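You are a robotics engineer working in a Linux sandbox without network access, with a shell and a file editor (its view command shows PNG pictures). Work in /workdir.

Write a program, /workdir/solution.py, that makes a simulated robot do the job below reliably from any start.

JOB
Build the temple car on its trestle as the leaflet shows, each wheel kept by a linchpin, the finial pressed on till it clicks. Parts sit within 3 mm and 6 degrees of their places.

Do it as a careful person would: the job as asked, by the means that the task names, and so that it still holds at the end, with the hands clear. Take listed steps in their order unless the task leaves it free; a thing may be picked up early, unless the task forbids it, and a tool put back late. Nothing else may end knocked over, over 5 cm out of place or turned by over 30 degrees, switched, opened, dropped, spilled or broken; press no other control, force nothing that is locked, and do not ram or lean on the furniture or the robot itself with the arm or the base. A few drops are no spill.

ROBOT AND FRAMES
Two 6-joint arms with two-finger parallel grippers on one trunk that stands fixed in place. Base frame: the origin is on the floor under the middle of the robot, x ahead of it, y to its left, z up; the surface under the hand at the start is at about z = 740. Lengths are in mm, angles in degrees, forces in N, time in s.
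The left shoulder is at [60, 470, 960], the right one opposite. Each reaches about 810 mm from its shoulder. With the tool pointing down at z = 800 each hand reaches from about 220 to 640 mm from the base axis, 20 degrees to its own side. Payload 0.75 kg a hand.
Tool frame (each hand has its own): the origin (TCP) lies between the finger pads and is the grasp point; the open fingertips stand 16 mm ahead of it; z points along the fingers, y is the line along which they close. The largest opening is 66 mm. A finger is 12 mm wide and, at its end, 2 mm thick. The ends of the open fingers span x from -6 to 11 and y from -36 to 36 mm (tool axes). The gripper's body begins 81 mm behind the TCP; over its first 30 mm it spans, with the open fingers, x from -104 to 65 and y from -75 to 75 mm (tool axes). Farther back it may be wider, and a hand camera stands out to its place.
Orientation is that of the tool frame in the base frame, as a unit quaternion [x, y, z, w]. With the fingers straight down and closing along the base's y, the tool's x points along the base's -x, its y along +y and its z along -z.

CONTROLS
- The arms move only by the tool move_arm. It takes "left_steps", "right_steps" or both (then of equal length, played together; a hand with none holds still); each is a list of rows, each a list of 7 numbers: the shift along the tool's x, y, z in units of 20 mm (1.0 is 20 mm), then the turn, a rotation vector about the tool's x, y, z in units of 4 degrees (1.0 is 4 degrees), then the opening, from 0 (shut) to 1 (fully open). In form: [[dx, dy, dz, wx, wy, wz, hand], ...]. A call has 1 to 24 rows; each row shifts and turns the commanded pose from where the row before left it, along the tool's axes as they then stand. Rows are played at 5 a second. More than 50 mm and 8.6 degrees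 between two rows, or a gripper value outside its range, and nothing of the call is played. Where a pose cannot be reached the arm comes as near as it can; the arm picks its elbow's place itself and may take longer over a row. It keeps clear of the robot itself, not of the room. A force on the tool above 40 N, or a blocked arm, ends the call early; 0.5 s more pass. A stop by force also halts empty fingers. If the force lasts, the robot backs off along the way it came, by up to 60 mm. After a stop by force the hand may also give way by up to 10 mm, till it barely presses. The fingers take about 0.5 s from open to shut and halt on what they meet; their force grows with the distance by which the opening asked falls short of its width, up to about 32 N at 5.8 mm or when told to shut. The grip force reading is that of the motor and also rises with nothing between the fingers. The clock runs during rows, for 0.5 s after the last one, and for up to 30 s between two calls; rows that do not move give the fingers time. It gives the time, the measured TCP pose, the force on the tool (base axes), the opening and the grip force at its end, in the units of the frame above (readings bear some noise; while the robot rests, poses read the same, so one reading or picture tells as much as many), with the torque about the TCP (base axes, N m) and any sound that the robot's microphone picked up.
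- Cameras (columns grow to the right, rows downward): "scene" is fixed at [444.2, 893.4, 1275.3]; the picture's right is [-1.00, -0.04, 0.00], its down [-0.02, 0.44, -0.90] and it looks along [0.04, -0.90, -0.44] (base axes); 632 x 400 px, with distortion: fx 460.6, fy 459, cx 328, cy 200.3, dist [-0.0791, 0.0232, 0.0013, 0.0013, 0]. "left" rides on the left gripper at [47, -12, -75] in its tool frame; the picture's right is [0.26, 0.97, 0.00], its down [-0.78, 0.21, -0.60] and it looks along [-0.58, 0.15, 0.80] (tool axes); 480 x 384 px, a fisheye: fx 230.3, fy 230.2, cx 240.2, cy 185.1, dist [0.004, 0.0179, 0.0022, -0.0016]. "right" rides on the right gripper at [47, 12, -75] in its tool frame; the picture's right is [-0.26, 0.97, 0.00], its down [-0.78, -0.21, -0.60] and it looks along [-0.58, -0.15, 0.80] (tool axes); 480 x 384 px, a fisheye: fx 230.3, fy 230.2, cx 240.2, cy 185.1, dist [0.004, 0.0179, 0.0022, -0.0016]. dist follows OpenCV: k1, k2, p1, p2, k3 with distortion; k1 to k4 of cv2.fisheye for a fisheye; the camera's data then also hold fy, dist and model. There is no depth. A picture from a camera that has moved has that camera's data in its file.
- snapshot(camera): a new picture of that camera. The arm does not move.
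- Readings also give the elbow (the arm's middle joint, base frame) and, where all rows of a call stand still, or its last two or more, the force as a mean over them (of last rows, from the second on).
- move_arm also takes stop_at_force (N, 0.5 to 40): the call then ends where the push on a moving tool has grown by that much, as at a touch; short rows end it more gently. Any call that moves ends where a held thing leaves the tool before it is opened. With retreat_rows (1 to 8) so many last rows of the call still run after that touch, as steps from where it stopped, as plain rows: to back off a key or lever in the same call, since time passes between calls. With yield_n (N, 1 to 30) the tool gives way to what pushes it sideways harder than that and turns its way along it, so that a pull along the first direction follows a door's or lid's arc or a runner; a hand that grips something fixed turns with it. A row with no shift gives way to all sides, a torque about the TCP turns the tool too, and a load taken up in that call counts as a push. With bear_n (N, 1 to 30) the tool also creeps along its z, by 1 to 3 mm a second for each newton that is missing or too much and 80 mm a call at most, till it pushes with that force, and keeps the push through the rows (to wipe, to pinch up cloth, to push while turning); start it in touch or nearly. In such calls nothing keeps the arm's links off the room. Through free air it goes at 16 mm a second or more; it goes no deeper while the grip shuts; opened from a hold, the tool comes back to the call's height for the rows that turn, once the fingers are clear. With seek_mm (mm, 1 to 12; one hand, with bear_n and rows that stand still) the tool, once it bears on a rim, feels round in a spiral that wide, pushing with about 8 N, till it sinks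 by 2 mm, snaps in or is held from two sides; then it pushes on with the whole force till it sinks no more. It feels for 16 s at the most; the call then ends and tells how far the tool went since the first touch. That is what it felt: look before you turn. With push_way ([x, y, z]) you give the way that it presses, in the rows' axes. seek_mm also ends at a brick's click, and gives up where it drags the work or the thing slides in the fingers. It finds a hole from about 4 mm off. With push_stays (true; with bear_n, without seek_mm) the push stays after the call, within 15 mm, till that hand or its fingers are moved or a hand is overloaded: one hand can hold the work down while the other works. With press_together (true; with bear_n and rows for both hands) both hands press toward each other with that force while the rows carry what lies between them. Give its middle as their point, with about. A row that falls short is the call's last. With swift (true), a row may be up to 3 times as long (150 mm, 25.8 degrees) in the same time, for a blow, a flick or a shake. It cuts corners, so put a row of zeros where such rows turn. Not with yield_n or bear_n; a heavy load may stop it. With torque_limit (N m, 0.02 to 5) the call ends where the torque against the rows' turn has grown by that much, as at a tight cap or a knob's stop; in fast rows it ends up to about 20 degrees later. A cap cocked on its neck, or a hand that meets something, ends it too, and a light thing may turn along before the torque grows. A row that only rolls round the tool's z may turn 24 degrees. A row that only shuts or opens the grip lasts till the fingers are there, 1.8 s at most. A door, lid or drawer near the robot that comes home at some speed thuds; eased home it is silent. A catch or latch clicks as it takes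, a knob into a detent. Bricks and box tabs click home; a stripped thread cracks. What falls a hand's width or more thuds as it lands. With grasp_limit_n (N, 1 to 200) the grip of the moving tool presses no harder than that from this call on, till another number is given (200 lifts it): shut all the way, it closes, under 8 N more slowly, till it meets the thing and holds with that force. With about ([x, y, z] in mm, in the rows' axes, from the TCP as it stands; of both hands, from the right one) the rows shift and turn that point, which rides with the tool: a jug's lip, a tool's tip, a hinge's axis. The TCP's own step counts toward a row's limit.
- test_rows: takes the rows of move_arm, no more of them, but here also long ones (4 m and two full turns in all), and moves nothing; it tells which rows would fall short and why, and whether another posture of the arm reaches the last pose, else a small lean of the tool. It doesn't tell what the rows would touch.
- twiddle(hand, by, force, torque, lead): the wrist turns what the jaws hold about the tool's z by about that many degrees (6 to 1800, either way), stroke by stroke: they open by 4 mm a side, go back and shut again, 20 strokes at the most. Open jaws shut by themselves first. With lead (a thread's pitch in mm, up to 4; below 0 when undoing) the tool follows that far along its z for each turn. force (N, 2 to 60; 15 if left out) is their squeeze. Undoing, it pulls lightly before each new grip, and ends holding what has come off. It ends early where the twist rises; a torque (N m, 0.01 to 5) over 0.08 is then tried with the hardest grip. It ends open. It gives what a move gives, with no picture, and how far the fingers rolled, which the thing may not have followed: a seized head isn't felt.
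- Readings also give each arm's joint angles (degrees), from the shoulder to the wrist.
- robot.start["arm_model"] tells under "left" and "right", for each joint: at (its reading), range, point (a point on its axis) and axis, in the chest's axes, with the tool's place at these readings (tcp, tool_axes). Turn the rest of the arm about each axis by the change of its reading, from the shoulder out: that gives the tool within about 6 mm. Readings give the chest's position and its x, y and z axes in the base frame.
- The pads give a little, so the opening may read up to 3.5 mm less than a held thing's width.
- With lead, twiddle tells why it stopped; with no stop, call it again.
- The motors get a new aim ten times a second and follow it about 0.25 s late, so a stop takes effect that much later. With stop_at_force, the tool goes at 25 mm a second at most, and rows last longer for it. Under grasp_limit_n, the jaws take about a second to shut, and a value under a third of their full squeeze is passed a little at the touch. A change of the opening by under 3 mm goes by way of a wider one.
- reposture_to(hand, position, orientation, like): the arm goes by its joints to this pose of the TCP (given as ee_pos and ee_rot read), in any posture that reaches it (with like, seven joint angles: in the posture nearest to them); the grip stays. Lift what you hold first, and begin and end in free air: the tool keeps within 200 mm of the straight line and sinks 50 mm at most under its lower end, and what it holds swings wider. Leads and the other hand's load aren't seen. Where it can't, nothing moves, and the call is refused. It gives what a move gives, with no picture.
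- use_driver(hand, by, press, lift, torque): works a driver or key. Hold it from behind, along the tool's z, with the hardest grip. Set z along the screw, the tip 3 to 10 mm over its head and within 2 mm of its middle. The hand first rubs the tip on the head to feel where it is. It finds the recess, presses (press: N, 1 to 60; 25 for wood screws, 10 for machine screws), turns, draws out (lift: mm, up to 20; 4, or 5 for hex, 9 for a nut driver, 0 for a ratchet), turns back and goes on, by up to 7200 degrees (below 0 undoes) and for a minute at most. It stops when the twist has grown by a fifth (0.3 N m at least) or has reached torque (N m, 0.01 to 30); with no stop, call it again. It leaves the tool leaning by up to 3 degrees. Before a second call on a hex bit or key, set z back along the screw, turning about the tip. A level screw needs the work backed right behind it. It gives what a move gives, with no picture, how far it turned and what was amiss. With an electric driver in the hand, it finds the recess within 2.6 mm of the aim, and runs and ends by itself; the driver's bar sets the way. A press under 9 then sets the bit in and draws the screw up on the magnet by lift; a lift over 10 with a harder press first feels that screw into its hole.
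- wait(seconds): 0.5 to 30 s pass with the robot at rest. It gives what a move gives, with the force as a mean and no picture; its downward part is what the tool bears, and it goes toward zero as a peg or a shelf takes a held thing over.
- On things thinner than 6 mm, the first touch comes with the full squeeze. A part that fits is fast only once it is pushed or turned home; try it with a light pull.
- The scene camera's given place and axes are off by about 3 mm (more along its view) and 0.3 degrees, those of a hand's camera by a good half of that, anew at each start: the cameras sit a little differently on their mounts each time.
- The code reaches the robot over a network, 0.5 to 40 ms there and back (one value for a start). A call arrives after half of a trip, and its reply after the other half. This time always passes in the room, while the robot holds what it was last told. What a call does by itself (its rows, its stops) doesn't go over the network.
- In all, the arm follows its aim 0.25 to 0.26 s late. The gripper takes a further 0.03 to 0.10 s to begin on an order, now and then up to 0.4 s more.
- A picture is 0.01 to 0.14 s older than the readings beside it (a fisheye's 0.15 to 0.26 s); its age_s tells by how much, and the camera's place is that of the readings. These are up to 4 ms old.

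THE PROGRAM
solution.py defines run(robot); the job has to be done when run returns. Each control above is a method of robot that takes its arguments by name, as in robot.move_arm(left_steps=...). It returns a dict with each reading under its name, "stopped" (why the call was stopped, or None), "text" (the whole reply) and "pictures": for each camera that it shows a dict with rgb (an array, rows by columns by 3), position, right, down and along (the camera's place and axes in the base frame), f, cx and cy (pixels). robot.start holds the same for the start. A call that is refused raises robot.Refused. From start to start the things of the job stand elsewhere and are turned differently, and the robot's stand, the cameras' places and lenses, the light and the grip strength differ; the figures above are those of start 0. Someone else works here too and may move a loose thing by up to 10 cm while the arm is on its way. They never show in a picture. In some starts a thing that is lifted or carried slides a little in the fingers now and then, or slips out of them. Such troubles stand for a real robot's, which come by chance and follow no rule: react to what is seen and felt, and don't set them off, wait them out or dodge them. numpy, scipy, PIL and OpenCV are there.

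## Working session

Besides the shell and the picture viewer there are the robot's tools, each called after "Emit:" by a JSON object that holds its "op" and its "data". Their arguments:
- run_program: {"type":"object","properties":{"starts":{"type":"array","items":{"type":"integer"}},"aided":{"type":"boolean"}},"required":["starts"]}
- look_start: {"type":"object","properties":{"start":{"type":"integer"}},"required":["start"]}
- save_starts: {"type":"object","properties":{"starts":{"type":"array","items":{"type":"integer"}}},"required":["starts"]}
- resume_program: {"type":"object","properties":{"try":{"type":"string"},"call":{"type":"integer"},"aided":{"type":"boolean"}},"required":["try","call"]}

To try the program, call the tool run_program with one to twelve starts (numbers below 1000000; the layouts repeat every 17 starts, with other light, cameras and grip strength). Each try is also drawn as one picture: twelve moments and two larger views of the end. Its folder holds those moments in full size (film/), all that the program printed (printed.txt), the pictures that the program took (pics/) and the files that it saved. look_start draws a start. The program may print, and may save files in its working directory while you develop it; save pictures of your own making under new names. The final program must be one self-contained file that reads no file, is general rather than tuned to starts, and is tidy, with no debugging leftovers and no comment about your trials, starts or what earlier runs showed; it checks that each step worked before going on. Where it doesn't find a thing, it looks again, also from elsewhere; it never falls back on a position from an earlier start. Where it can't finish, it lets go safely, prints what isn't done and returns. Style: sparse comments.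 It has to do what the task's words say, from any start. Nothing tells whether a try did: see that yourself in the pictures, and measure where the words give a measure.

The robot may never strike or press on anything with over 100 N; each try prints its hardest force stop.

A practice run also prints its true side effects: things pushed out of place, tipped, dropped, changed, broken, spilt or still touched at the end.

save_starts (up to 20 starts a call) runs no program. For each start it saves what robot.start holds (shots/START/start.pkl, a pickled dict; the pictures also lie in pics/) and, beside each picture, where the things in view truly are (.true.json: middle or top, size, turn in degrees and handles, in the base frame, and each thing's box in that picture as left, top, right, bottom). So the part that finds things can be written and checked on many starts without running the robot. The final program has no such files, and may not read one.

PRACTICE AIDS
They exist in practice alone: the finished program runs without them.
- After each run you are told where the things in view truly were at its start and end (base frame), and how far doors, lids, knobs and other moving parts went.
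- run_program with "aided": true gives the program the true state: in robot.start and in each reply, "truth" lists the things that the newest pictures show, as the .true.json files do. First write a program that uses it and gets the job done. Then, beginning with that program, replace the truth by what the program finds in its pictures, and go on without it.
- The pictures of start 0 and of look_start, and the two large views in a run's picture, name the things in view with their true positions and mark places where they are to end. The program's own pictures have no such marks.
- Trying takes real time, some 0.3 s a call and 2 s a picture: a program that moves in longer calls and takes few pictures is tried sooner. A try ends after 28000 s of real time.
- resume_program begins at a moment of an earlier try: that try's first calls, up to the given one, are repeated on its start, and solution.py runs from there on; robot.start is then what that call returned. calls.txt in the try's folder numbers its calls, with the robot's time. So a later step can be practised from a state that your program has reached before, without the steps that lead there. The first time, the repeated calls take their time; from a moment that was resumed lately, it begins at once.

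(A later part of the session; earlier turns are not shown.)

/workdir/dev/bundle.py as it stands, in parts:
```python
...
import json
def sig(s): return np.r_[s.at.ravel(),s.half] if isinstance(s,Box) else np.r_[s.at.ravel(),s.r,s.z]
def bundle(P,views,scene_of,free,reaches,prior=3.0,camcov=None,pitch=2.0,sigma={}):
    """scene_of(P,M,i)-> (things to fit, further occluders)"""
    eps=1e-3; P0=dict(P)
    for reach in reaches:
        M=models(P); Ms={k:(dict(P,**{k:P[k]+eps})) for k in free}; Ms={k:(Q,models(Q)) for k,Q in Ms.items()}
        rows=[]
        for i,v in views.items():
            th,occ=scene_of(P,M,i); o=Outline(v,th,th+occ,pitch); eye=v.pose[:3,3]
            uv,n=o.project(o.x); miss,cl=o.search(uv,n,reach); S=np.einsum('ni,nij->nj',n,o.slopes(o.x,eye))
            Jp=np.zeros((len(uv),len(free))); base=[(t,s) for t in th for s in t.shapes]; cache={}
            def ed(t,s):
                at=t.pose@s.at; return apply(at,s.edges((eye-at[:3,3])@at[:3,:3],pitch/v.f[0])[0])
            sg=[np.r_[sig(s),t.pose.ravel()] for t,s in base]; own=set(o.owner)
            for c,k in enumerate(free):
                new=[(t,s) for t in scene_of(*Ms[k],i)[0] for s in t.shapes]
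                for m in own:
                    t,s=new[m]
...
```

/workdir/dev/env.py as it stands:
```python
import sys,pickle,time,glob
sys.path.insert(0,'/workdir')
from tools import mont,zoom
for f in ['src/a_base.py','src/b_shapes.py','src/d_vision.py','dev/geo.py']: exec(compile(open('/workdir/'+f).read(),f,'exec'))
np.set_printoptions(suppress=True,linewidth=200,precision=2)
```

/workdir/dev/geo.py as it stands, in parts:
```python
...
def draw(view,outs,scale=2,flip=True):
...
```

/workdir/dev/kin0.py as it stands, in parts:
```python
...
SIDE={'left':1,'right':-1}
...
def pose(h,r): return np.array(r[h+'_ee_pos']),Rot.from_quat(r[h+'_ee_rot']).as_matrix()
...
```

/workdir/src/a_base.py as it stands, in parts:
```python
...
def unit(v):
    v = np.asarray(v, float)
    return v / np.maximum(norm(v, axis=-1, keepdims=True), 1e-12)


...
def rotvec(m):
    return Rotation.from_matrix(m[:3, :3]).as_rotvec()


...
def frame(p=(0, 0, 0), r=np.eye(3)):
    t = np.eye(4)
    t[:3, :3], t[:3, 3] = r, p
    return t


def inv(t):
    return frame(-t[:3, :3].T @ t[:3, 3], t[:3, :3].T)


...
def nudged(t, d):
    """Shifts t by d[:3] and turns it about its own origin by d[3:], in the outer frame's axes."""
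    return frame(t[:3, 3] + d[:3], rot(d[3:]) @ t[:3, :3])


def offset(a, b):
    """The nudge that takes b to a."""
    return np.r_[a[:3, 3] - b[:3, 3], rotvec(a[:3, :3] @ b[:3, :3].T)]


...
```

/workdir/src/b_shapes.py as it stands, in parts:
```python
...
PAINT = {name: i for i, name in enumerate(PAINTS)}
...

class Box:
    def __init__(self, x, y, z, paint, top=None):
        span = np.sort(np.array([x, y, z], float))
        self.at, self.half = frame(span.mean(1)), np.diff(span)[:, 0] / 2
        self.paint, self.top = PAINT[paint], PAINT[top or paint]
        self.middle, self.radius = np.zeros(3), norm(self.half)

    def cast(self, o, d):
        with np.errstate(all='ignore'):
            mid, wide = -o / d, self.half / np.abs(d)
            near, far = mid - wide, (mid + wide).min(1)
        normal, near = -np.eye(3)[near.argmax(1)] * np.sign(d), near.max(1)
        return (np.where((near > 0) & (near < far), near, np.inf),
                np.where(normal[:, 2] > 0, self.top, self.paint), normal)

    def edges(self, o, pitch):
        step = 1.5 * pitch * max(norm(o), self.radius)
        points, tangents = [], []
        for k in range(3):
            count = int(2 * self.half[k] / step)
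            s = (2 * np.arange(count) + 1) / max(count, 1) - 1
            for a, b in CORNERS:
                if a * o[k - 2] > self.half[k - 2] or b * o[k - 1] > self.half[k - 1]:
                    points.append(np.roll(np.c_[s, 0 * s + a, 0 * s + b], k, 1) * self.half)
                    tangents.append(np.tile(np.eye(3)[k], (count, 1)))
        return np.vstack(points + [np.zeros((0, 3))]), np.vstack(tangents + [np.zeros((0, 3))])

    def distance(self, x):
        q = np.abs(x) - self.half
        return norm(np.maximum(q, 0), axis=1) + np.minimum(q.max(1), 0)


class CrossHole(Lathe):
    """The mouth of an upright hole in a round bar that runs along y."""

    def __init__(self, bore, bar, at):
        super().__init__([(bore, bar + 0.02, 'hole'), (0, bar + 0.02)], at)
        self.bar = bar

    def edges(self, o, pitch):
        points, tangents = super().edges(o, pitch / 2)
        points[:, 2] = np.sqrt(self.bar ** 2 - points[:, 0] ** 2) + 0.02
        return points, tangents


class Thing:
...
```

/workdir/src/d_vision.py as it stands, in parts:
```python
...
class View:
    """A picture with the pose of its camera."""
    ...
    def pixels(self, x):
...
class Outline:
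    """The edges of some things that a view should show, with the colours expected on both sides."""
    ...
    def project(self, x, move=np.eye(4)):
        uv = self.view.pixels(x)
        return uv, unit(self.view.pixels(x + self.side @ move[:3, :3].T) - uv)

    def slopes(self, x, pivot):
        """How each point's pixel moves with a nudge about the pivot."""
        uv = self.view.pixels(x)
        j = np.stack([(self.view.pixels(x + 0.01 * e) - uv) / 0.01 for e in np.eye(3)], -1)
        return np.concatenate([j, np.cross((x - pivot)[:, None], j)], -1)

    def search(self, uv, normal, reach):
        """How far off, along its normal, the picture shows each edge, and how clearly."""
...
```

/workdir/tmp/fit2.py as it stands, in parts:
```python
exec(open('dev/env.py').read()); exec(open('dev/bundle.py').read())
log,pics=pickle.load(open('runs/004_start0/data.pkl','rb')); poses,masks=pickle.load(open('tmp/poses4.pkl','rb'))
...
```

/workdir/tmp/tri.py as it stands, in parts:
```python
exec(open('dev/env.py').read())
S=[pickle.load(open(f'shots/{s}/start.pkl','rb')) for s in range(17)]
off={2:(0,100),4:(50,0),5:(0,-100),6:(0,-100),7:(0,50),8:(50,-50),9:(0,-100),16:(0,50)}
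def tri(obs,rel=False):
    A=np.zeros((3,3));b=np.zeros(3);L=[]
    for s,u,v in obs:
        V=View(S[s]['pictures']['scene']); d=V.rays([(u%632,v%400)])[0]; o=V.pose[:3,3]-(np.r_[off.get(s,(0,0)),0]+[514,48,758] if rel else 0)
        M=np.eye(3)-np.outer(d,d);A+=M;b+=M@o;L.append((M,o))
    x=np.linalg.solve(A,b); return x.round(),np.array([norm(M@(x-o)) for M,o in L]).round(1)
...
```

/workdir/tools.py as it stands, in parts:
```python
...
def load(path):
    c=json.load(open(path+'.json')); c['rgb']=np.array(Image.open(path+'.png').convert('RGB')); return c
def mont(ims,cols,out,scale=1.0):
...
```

View /workdir/tmp/b.png

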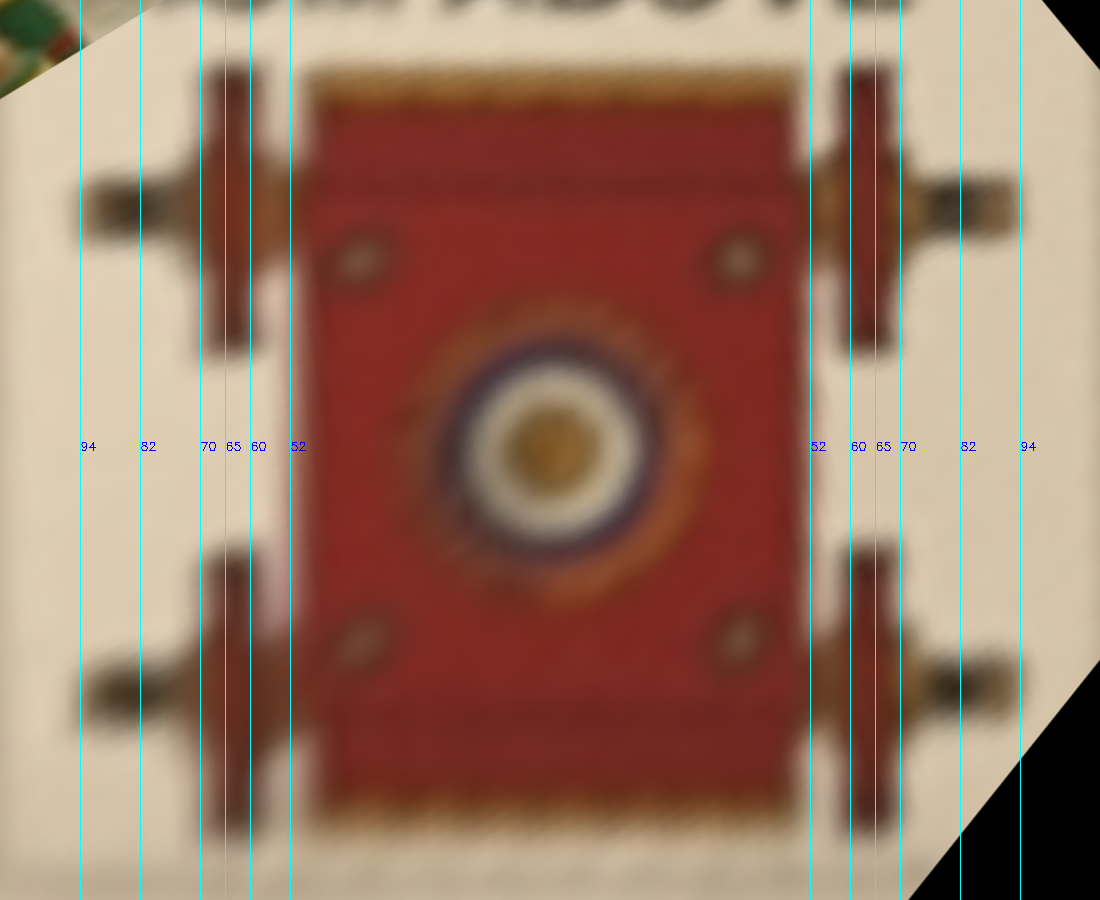

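```bash
cd /workdir
python - <<'E'
import re
s=open('src/b_shapes.py').read()
a=s.index('class Box:'); b=s.index('class CrossHole')
s=s[:a]+'''class Box:
    """A box by its spans; with taper, the x and y spans at its upper end differ."""

    def __init__(self, x, y, z, paint, top=None, taper=None):
        ends = (x, y), taper or (x, y)
        grid = np.array([[[(a, b, c) for a in sorted(xs)] for b in sorted(ys)] for (xs, ys), c in zip(ends, z)], float)
        self.at, self.corners = np.eye(4), grid.reshape(8, 3)
        self.middle = self.corners.mean(0)
        self.radius = norm(self.corners - self.middle, axis=1).max()
        faces = np.array([grid.take(i, k).reshape(4, 3) for k in range(3) for i in (0, 1)])
        normal = unit(np.cross(faces[:, 3] - faces[:, 0], faces[:, 2] - faces[:, 1]))
        self.normal = normal * np.sign((normal * (faces[:, 0] - self.middle)).sum(1))[:, None]
        self.level = (self.normal * faces[:, 0]).sum(1)
        self.paint = np.array([PAINT[name] for name in [paint, top or paint] + 4 * [paint]])
        self.lines = [(grid.take(j, m).take(i, k), 2 * k + i, 2 * m + j)
                      for k, m in ((0, 1), (0, 2), (1, 2)) for i in (0, 1) for j in (0, 1)]

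    def cast(self, o, d):
        slope = d @ self.normal.T
        with np.errstate(all='ignore'):
            t = (self.level - self.normal @ o) / slope
        enter, leave = np.where(slope < 0, t, -np.inf), np.where(slope >= 0, t, np.inf).min(1)
        k, t = enter.argmax(1), enter.max(1)
        return np.where((t > 0) & (t < leave), t, np.inf), self.paint[k], self.normal[k]

    def edges(self, o, pitch):
        step = 1.5 * pitch * max(norm(o - self.middle), self.radius)
        seen = self.normal @ o > self.level
        points, tangents = [np.zeros((0, 3))], [np.zeros((0, 3))]
        for (a, b), i, j in self.lines:
            count = int(norm(b - a) / step + 0.5)
            if count and (seen[i] or seen[j]):
                points.append(a + (np.arange(count)[:, None] + 0.5) / count * (b - a))
                tangents.append(np.tile(unit(b - a), (count, 1)))
        return np.vstack(points), np.vstack(tangents)

    def distance(self, x):
        q = x @ self.normal.T - self.level
        return norm(np.maximum(q, 0), axis=1) + np.minimum(q.max(1), 0)


'''+s[b:]
open('src/b_shapes.py','w').write(s)
s=open('dev/bundle.py').read().replace("np.r_[s.at.ravel(),s.half]","s.corners.ravel()")
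open('dev/bundle.py','w').write(s)
E
cat tmp/kin1.py; cat dev/exp2.py | head -30; python - <<'E'
import pickle,numpy as np
from tools import *
log,pics=pickle.load(open('runs/005_start0/data.pkl','rb'))
print([(p['cam'],p['read']['left_width']) for p in pics])
s=pickle.load(open('shots/0/start.pkl','rb'))
print([(j['range']) for j in s['arm_model']['left']['joints']] if 'joints' in s['arm_model']['left'] else s['arm_model']['left'])
E
```

```text
exec(open('dev/env.py').read()); exec(open('dev/kin0.py').read())
from scipy.optimize import least_squares
log,pics=pickle.load(open('runs/004_start0/data.pkl','rb')); poses=pickle.load(open('tmp/poses4b.pkl','rb'))
org=np.array([514,48,758.])
def grav(h,q):
    # gravity torques (arbitrary masses)
    R0=rz(q[0]); R1=R0@ry(q[1]); s=np.array([60,470*SIDE[h],960.]); e=s+R1@[UP_X,0,UP_Z]; R2=R1@ry(q[2]-np.pi/2); w=e+R2[:,0]*FORE
    R3=R2@rx(q[3]); R4=R3@ry(q[4]); R5=R4@rx(q[5])
    J=[(s,EZ),(s,R1[:,1]),(e,R1[:,1]),(w,R2[:,0]),(w,R3[:,1]),(w,R4[:,0])]
    ms=[(1,0.79,s+R1@[20,0,207]),(2,0.32,e+R2[:,0]*106),(3,0.41,e+R2[:,0]*251),(4,0.115,w+R4[:,0]*47),(5,0.6,w+R5@[110,0,25])]
    return np.array([sum(a@np.cross(c-p,[0,0,-9.81*m])/1000 for k,m,c in ms if k>=j) for j,(p,a) in enumerate(J)])
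for h in SIDE:
    D=[]
    for i,p in enumerate(pics):
        if p['cam']!=h or i not in poses: continue
        T=frame(*pose(h,p['read'])); C=View(p).pose
        D.append((i,T,C,shifted(poses[i][0],org),poses[i][1]))
    mt=[inv(T)@C for i,T,C,Ct,cv in D]; mount=frame(np.mean([m[:3,3] for m in mt],0),Rotation.from_matrix([m[:3,:3] for m in mt]).mean().as_matrix())
    print(mount,np.std([offset(m,mount) for m in mt],0)*[1,1,1,57,57,57])
    Q=[];E=[]
    for i,T,C,Ct,cv in D:
        T=C@inv(mount); q=ik(h,T[:3,3],T[:3,:3]); Tt=Ct@inv(mount); qt=ik(h,Tt[:3,3],Tt[:3,:3])
        d=offset(Tt,T)
        print(i,np.degrees(q).round().astype(int),(np.degrees(qt-q)) if qt is not None else None,grav(h,q)[1:],d[:3].round(1)); Q.append(q)
    Q=np.array(Q); sg=np.sign(np.diff(Q,axis=0,prepend=Q[:1]))
    def res(x,mode,raw=False):
        out=[]
        for (i,T,C,Ct,cv),q,s in zip(D,Q,sg):
            g=grav(h,q)
            qq=q+x[:6]*DEG+('g' in mode)*x[6:12]*g*DEG+('s' in mode)*x[12:18]*s*DEG+('b' in mode)*x[18:24]*np.tanh(g/0.02)*DEG
            Cp=frame(x[30:33],rot(x[33:36]*DEG*0))@frame(*fk(h,qq))@nudged(mount,x[24:30]*[1,1,1,DEG,DEG,DEG])
            d=offset(Ct,Cp); out.append(d*[1,1,1,57.3,57.3,57.3] if raw else np.linalg.solve(np.linalg.cholesky(cv+spread(.3,.1)),d))
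        return np.array(out) if raw else np.r_[np.concatenate(out),x[:24]/3,x[24:27]/2,x[27:30]/(3 if 'm' in mode else .2),x[30:33]/(5 if 'o' in mode else .2),x[33:]]
    for mode in('','g','gm','gs','gb','go','gsbmo'):
        s=least_squares(res,np.zeros(36),args=(mode,),loss='soft_l1'); print(mode,round(s.cost),np.median(abs(res(s.x,mode,True)),0)*1.48)
        if mode in('g','gsbmo'): print(s.x.reshape(6,6))
def run(robot):
    g=Rig(robot); t0=time.time()
    g.go('right',[300,-400,1050],ori(0,0))
    h='left'
    g.go(h,[480,150,920],ori(-38,25))
    g.go(h,[480,150,880],ori(-38,25))
    q=ik(h,*g.cmd[h])
    st=np.radians([.06,-.16,.08,.08,.08,.08])
    for s in [1]*26+[0]*3+[-1]*30+[0]*3+[8]+[1]*12:
        q=q+s*st; g.go(h,*fk(h,q),still=0)
    print(time.time()-t0)
    g.go(h,[440,300,960],ori(-20,0),op=0.5); g.snap(h)
    g.go(h,[440,300,960],ori(-20,0),op=0.2); g.snap(h)
    g.go(h,[440,300,960],ori(-20,0),op=0.0); g.snap(h)
    g.go(h,[440,560,1000],ori(0,0),op=1.0); g.snap('scene')
    g.go(h,[440,560,1000],ori(0,0,90),op=1.0); g.snap('scene')
    g.go(h,[440,560,1000],ori(0,0,-90),op=0.2); g.snap('scene')
    g.go(h,[440,560,1080],ori(0,70,0),op=0.2); g.snap('scene')
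    r=robot.move_arm(left_steps=[[0,0,2,0,0,0,1]]*14); print(r['text']); print(r['stopped'])
    g.save(); print(time.time()-t0)
[('left', 33.0), ('left', 13.0), ('left', 0.0), ('scene', 66.0), ('scene', 66.0), ('scene', 13.0), ('scene', 13.0)]
{'at': [39.75, 4.19, 0.0, 83.25, 0.13, 93.17, 39.59], 'range': [[-175.0, 175.0], [-104.0, 70.0], [0.0, 0.0], [2.0, 178.0], [-175.0, 175.0], [-105.0, 126.0], [-175.0, 175.0]], 'point': [[60.0, 470.0, -48.1], [60.0, 470.0, 0.0], [60.0, 470.0, 0.0], [122.5, 418.0, 294.9], [276.1, 290.2, 303.8], [352.9, 226.4, 308.3], [351.9, 226.9, 203.5]], 'axis': [[0.0, 0.0, -1.0], [0.6395, 0.7688, 0.0], [0.0, 0.0, 0.0], [0.6395, 0.7688, 0.0], [-0.768, 0.6388, -0.0447], [0.6396, 0.7687, -0.0022], [0.0095, -0.0051, 0.9999]], 'slides': [False, False, False, False, False, False, False], 'tcp': [351.1, 227.4, 108.5], 'tool_axes': [[-1.0, 0.0021, 0.0088], [0.0021, 1.0, 0.005], [-0.0087, 0.0051, -0.9999]]}
```

```bash
cd /workdir && cat > tmp/g3.py <<'E'
exec(open('dev/env.py').read()); exec(open('dev/kin0.py').read())
G=dict(x0=-1,x1=6,y0=0.5,y1=2,X0=-20,X1=22,Y0=5,Y1=21)
ZR=-28
def fingers(G,w):
    return [Box((G['X0'],G['X1']),(s*(w/2+G['Y0']),s*(w/2+G['Y1'])),(ZR,16),'hand',taper=((G['x0'],G['x1']),(s*(w/2+G['y0']),s*(w/2+G['y1'])))) for s in(1,-1)]
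def rear(G,w):
    return [Box((-33,36),(s*(w/2+7),s*(w/2+30)),(-75,ZR),'hand',taper=((G['X0'],G['X1']),(s*(w/2+G['Y0']),s*(w/2+G['Y1'])))) for s in(1,-1)]
D=[]
for f in('008','005'):
    log,pics=pickle.load(open(f'runs/{f}_start0/data.pkl','rb'))
    for p in pics:
        h='right' if p['cam']=='right' else 'left'
        v=View(p); v.pose=inv(frame(*pose(h,p['read'])))@v.pose
        if p['cam']!='scene' or f=='008': D.append(((0,p['cam']) if p['cam']!='scene' else ('s',len(D)),v,p['read'][h+'_width']))
if __name__=='__main__':
    ims=[]
    for k,v,w in D:
        a=Thing('f',fingers(G,w),np.eye(4)); b=Thing('r',rear(G,w),np.eye(4))
        ims.append(draw(v,[Outline(v,[a,b],[a,b])],1,False))
    mont(ims,4,'tmp/a.png',.8)
E
python tmp/g3.py
```

```text
(no output)
```

View /workdir/tmp/a.png

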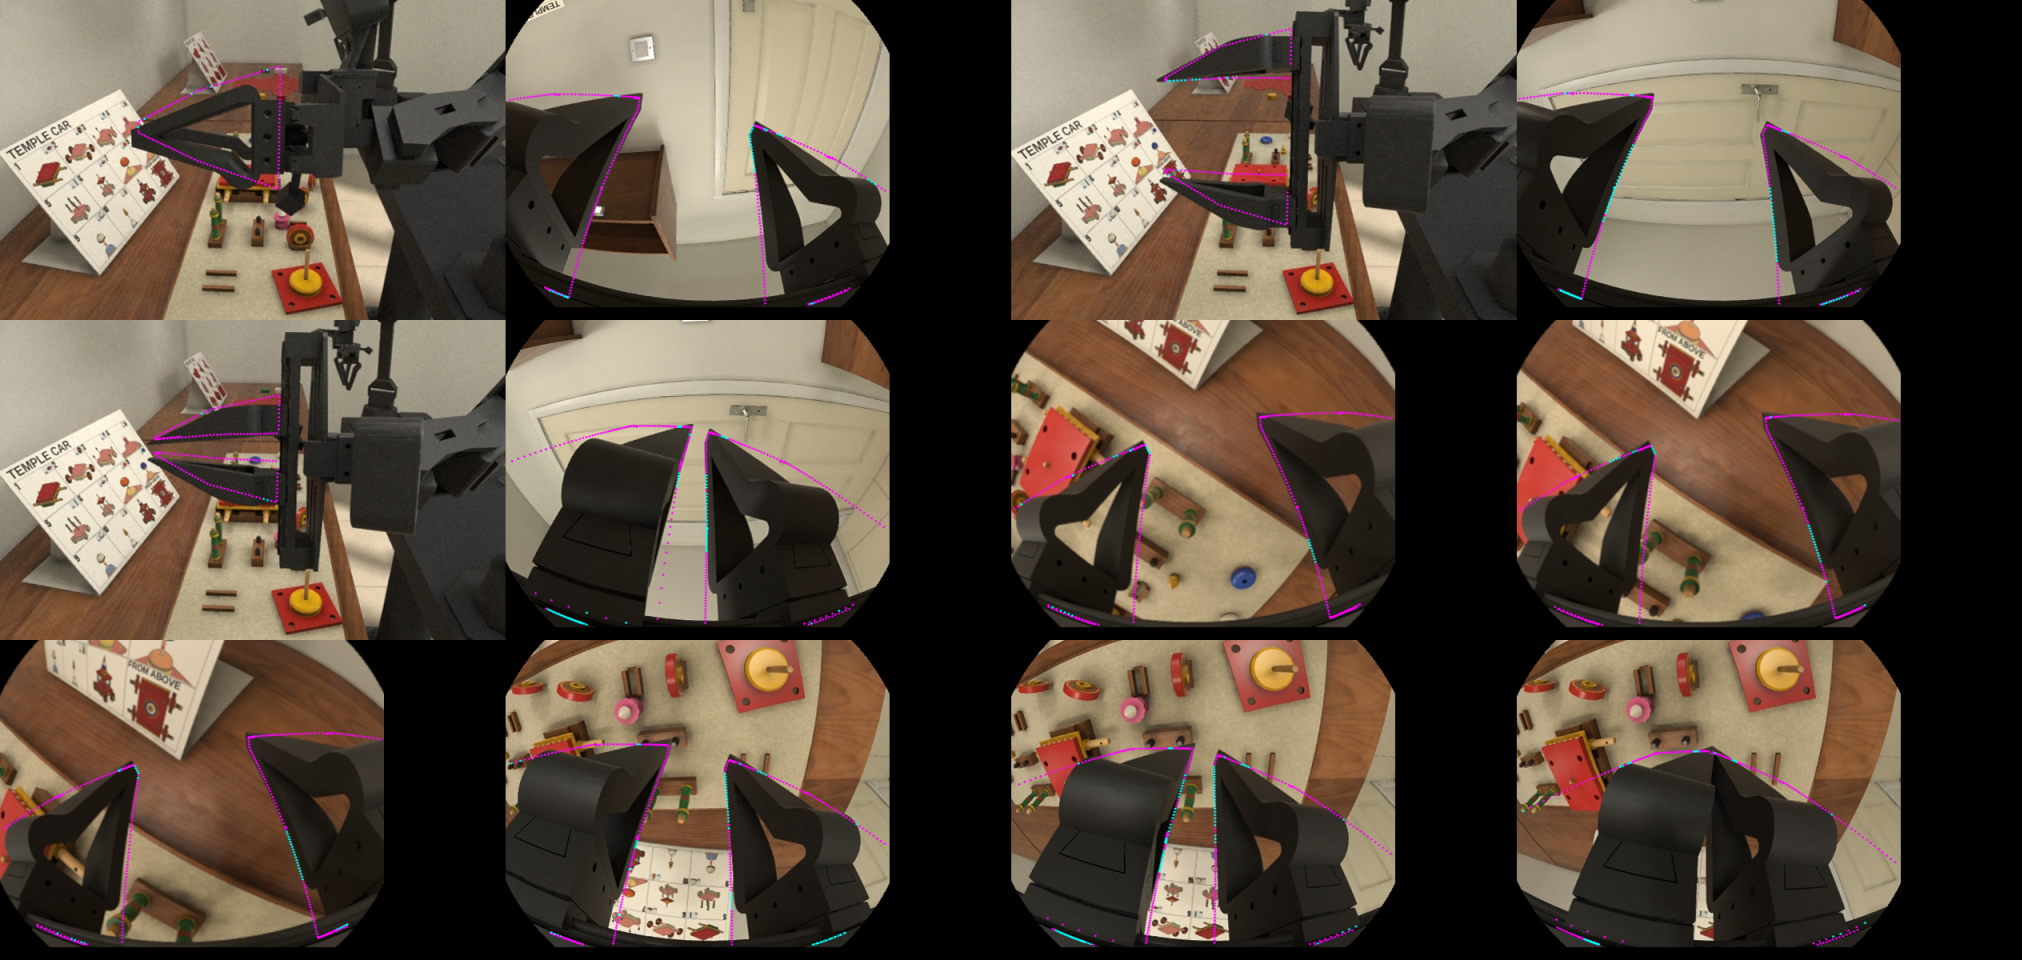

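```bash
cd /workdir && cat > tmp/g4.py <<'E'
__name__='x'
exec(open('tmp/g3.py').read())
for s in range(1,17):
    st=pickle.load(open(f'shots/{s}/start.pkl','rb'))
    for h in SIDE:
        v=View(st['pictures'][h]); v.pose=inv(frame(*pose(h,st)))@v.pose; D.append(((s,h),v,st[h+'_width']))
for h in SIDE:
    Ms=[v.pose for k,v,w in D if k[1]==h and k[0]]
    m=frame(np.mean([m[:3,3] for m in Ms],0),Rotation.from_matrix([m[:3,:3] for m in Ms]).mean().as_matrix()); print(h,m[:3,3],np.array2string(rotvec(m),precision=5),np.std([offset(a,m) for a in Ms],0)*[1,1,1,57,57,57])
keys=list(G); groups=list(dict.fromkeys(k for k,v,w in D)); nud={k:np.zeros(6) for k in groups}
for k,v,w in D: v.p0=v.pose.copy()
def pts(G,w,v):
    X=[];S=[]; eye=v.pose[:3,3]
    for b in fingers(G,w):
        for (a,c),i,j in b.lines:
            s=np.linspace(.2,.98,20) if abs(a[2]-c[2])>1 else np.array([.3,.5,.7])
            x=a+s[:,None]*(c-a); seen=b.normal@eye>b.level
            side=unit(np.cross(c-a,x-eye)); side*=np.sign(((x-b.middle)*side).sum(1))[:,None]
            X.append(x); S.append(side*(seen[i]!=seen[j] and i!=0))
    return np.vstack(X),np.vstack(S)
G0=dict(G)
for reach in(10,8,5,3,2,2,2):
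    n=len(keys)+6*len(groups); sd=np.r_[[3]*len(keys),np.concatenate([[15,15,15,.05,.05,.05] if k[0]=='s' else [1.5,1.5,1.5,.003,.003,.003] for k in groups])]
    H=np.diag(1/sd**2); g=-np.r_[[G[k]-G0[k] for k in keys],np.concatenate([nud[k] for k in groups])]/sd**2; R=[]
    for k,v,w in D:
        v.pose=nudged(v.p0,nud[k]); X,S=pts(G,w,v); ok=norm(S,axis=1)>0
        eye=v.pose[:3,3]; ok&=cast([Thing('r',fingers(G,w)+rear(G,w),np.eye(4))],eye,unit(X+S*1-eye))[0]>1e5
        o=Outline.__new__(Outline); o.view=v; o.x=X[ok]; o.side=S[ok]*.1; o.jump=np.tile([.25,0,0],(ok.sum(),1))
        uv,nr=o.project(o.x); miss,cl=o.search(uv,nr,reach*(1.5 if k[0]=='s' else 1)); J=np.zeros((len(uv),n))
        for c,kk in enumerate(keys): J[:,c]=((v.pixels(pts(dict(G,**{kk:G[kk]+.01}),w,v)[0][ok])-uv)*nr).sum(1)/.01
        c=len(keys)+6*groups.index(k); J[:,c:c+6]=-np.einsum('ni,nij->nj',nr,o.slopes(o.x,eye))
        wt=cl/(1+(miss/reach*2)**2); H+=(J.T*wt)@J; g+=(J.T*wt)@miss; R+=list(miss[cl>.5])
    d=np.linalg.solve(H,g)
    for c,kk in enumerate(keys): G[kk]+=d[c]
    for c,k in enumerate(groups): nud[k]+=d[len(keys)+6*c:][:6]
    print(np.median(np.abs(R)),{k:round(float(x),2) for k,x in G.items()})
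for k in groups[:14]: print(k,nud[k]*[1,1,1,57,57,57])
print(np.std([nud[k] for k in groups if k[0]!='s'],0)*[1,1,1,57,57,57], np.sqrt(np.diag(np.linalg.inv(H)))[-6:]*[1,1,1,57,57,57])
ims=[]
for k,v,w in D[:6]+D[9:12]:
    a=Thing('f',fingers(G,w),np.eye(4)); ims.append(draw(v,[Outline(v,[a],[a])],1,False))
    if k[0]=='s':
        im=ims[-1]; ax=0 if len(ims)==1 else 1
        for z in range(-220,21,20):
            for x in range(-120,81,20):
                p=np.array([0,0,z]); p[ax]=x; q=v.pixels(p).astype(int); cv2.circle(im,tuple(map(int,q)),2 if x%100==0 or z%100==0 else 1,(255,255,0),-1)
mont([ims[i] for i in(0,2,4,1,5,7)],3,'tmp/a.png',1)
E
python tmp/g4.py
```

```text
left [ 47.17 -12.79 -75.56] [-0.54442 -0.4185   1.2644 ] [0.52 0.67 0.2  0.06 0.07 0.08]
right [ 46.95  12.6  -75.96] [-0.44815 -0.58269  1.75941] [0.84 0.45 0.15 0.08 0.07 0.09]
2.8017249405384064 {'x0': -1.11, 'x1': 7.71, 'y0': 0.03, 'y1': 2.55, 'X0': -18.14, 'X1': 17.92, 'Y0': 4.88, 'Y1': 20.65}
0.5230761952698231 {'x0': -1.61, 'x1': 8.03, 'y0': 0.15, 'y1': 1.52, 'X0': -17.54, 'X1': 17.36, 'Y0': 4.56, 'Y1': 19.65}
0.23529426753520966 {'x0': -1.69, 'x1': 8.16, 'y0': 0.18, 'y1': 1.38, 'X0': -17.42, 'X1': 17.47, 'Y0': 4.47, 'Y1': 19.29}
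0.16340437531471252 {'x0': -1.65, 'x1': 8.24, 'y0': 0.17, 'y1': 1.46, 'X0': -17.3, 'X1': 17.52, 'Y0': 4.38, 'Y1': 19.3}
0.13969946652650833 {'x0': -1.58, 'x1': 8.29, 'y0': 0.13, 'y1': 1.55, 'X0': -17.48, 'X1': 17.52, 'Y0': 4.46, 'Y1': 19.42}
0.13821006566286087 {'x0': -1.57, 'x1': 8.29, 'y0': 0.12, 'y1': 1.66, 'X0': -17.51, 'X1': 17.46, 'Y0': 4.47, 'Y1': 19.65}
0.1316092312335968 {'x0': -1.56, 'x1': 8.28, 'y0': 0.11, 'y1': 1.73, 'X0': -17.52, 'X1': 17.42, 'Y0': 4.47, 'Y1': 19.78}
('s', 0) [-0.81  2.26  6.23 -0.54  0.56  0.05]
(0, 'left') [ 0.48 -0.2  -2.32 -0.01 -0.01  0.13]
('s', 2) [-4.11 14.98 25.53  3.41  5.49 -2.22]
('s', 4) [23.66 -2.81 -1.17 -0.31 -0.84 -0.27]
(0, 'right') [-0.6   1.08 -0.65  0.02  0.09 -0.04]
(1, 'left') [ 0.94  1.07 -0.96 -0.09 -0.01  0.05]
(1, 'right') [-0.61 -0.03 -0.24  0.02  0.01  0.05]
(2, 'left') [-1.86  1.41 -1.08 -0.01 -0.04 -0.14]
(2, 'right') [-0.66  0.56  1.42 -0.03 -0.01  0.09]
(3, 'left') [-0.45  0.42 -2.02 -0.05 -0.04 -0.05]
(3, 'right') [ 2.23  0.47 -1.18 -0.1  -0.    0.21]
(4, 'left') [ 1.08  0.48 -1.79 -0.02 -0.02 -0.08]
(4, 'right') [-0.04 -1.18  6.71  0.26  0.05 -0.59]
(5, 'left') [ 0.52  0.09 -3.3  -0.04  0.04 -0.01]
[1.27 1.02 2.48 0.08 0.05 0.17] [0.32 0.29 0.33 0.14 0.14 0.1 ]
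```

View /workdir/tmp/a.png

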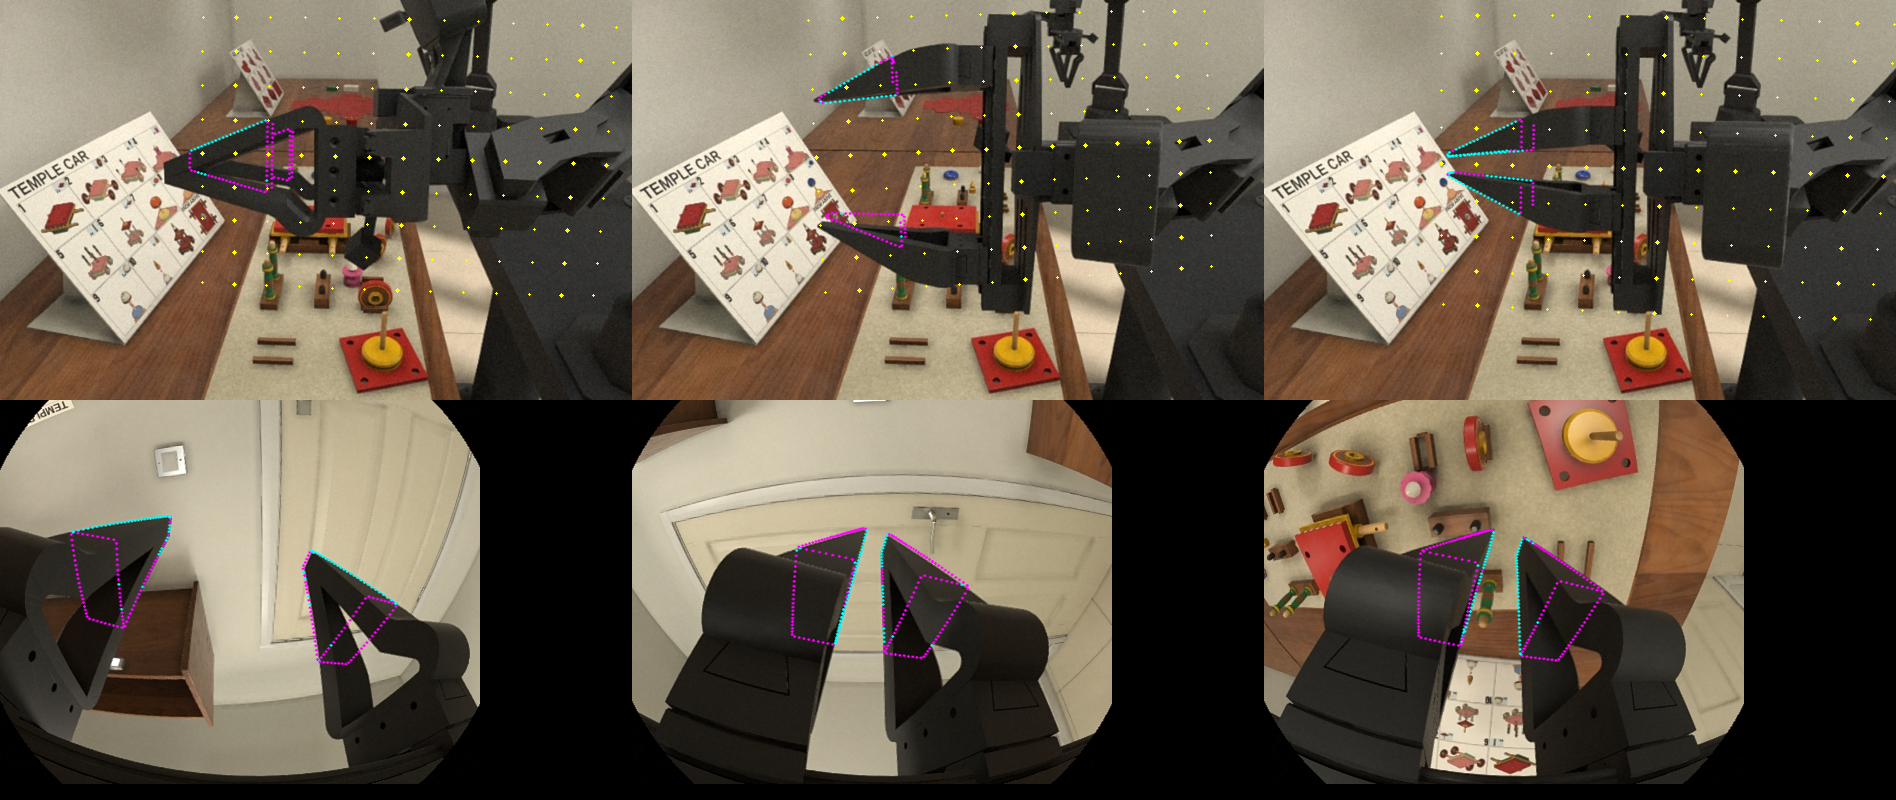

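```bash
cd /workdir && sed -i 's/wt=cl\/(1+(miss\/reach\*2)\*\*2);/wt=cl\/(1+(miss\/reach*2)**2)*(6 if w<60 and k[0]!="s" else 1);/; s/for reach in(10,8,5,3,2,2,2)/for reach in(10,8,6,5,5,4,4,3,3,2,2,2)/; s/^keys=list(G);/D=[d for d in D if d[0]!=("s",2)]; G.update(zt=16,x1=8,X1=18,X0=-18); keys=list(G);/' tmp/g4.py && sed -i "s/(ZR,16)/(ZR,G.get('zt',16))/" tmp/g3.py && sed -i 's/D\[:6\]+D\[9:12\]/D[:5]+D[8:11]/; s/for i in(0,2,4,1,5,7)/for i in(0,3,1,4,5,6)/' tmp/g4.py && python tmp/g4.py | tail -17
```

```text
0.1482408493757248 {'x0': -1.24, 'x1': 8.71, 'y0': -0.12, 'y1': 0.75, 'X0': -17.13, 'X1': 18.11, 'Y0': 4.27, 'Y1': 17.99, 'zt': 15.72}
0.14849506318569183 {'x0': -1.21, 'x1': 8.73, 'y0': -0.13, 'y1': 0.74, 'X0': -17.06, 'X1': 18.14, 'Y0': 4.24, 'Y1': 17.89, 'zt': 15.67}
('s', 0) [-0.37  2.03  5.28 -0.66  0.43  0.08]
(0, 'left') [-0.85  0.71 -1.71  0.42  0.32  0.16]
('s', 4) [34.52 -1.48 -8.32 -0.15 -2.74 -0.48]
(0, 'right') [-0.54  0.97 -0.19  0.02  0.09 -0.05]
(1, 'left') [ 0.95  1.12 -0.53 -0.08 -0.    0.01]
(1, 'right') [-0.62 -0.09  0.13  0.    0.02  0.1 ]
(2, 'left') [-1.8   1.48 -0.63 -0.   -0.05 -0.16]
(2, 'right') [-0.6   0.5   1.82 -0.04 -0.02  0.13]
(3, 'left') [-0.43  0.5  -1.58 -0.04 -0.04 -0.08]
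(3, 'right') [ 2.23  0.43 -0.85 -0.12 -0.02  0.28]
(4, 'left') [ 1.07  0.55 -1.44 -0.01 -0.02 -0.11]
(4, 'right') [-0.02 -1.23  7.05  0.24  0.06 -0.55]
(5, 'left') [ 0.55  0.16 -2.9  -0.03  0.03 -0.05]
(5, 'right') [-0.08 -0.8   0.89 -0.04 -0.02  0.16]
[1.26 1.03 2.47 0.11 0.08 0.18] [0.32 0.29 0.39 0.14 0.15 0.11]
```

View /workdir/tmp/a.png

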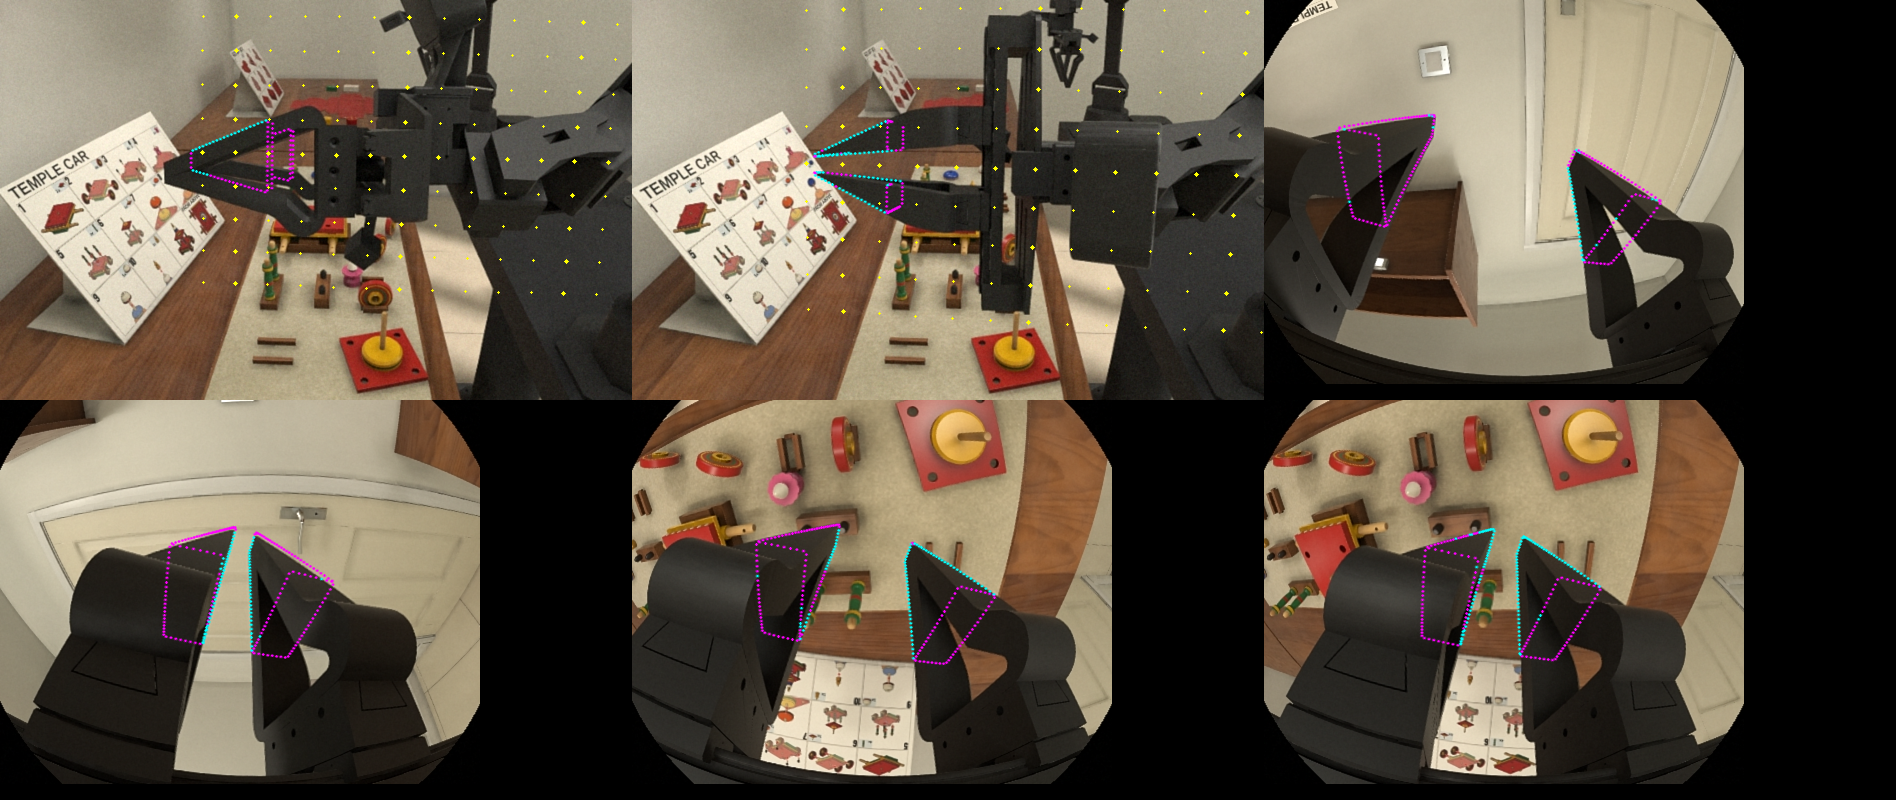

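```bash
cd /workdir && python - <<'E'
s=open('tmp/g4.py').read()
s=s.replace("D=[d for d in D","    for k,v,w in D:\n        if k[1]==h: v.pose=frame((47.07,-12.5*SIDE[h],-75.2),m[:3,:3])\nD=[d for d in D")
open('tmp/g4.py','w').write(s)
E
python tmp/g4.py | tail -16
cat > tmp/pf.py <<'E'
exec(open('dev/env.py').read())
ims=[]
for s in (0,1,2,3,5,8):
    st=pickle.load(open(f'shots/{s}/start.pkl','rb')); v=View(st['pictures']['scene']); im=v.raw.copy()
    im=(255*(im/255.)**.55).astype(np.uint8)
    def line(a,b,c):
        cv2.polylines(im,[v.pixels(np.linspace(a,b,30)).astype(np.int32)],False,c,1)
    line((200,-600,833),(200,600,833),(0,255,255)); line((200,-600,833),(-200,-600,833),(0,255,255)); line((200,600,833),(-200,600,833),(0,255,255))
    line((270,-600,740),(270,600,740),(255,255,0))
    cv2.putText(im,f'{s} {v.pose[:3,3].round()}',(5,15),0,.5,(255,0,0)); ims.append(im)
mont(ims,3,'tmp/a.png')
E
python tmp/pf.py
```

```text
0.10707340016961098 {'x0': -1.45, 'x1': 8.43, 'y0': -0.02, 'y1': 1.41, 'X0': -17.83, 'X1': 17.65, 'Y0': 4.53, 'Y1': 20.16, 'zt': 16.82}
('s', 0) [-1.14  2.38  6.24 -0.72  0.75  0.09]
(0, 'left') [ 0.16  0.32 -1.53  0.17  0.09 -0.17]
('s', 4) [27.72 -2.48  1.84 -0.4  -0.68 -0.34]
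(0, 'right') [-0.96  1.47 -0.6   0.02  0.05 -0.03]
(1, 'left') [ 0.15  1.66 -0.39 -0.08 -0.   -0.01]
(1, 'right') [0.49 0.28 0.11 0.03 0.01 0.02]
(2, 'left') [-1.31  0.84 -0.08 -0.01 -0.02 -0.1 ]
(2, 'right') [-1.74  0.07  1.62 -0.02 -0.02  0.12]
(3, 'left') [-0.09 -0.56 -1.4  -0.04 -0.04 -0.03]
(3, 'right') [ 1.55  0.84 -0.87 -0.09 -0.02  0.18]
(4, 'left') [ 1.67  0.14 -0.89 -0.03 -0.01 -0.02]
(4, 'right') [ 1.39  1.29  0.09 -0.01  0.02  0.04]
(5, 'left') [ 0.72 -0.7  -2.53 -0.02  0.05 -0.02]
(5, 'right') [-0.95 -0.43  0.85 -0.02 -0.02  0.06]
[1.41 0.98 2.09 0.07 0.05 0.13] [0.32 0.29 0.39 0.14 0.14 0.1 ]
```

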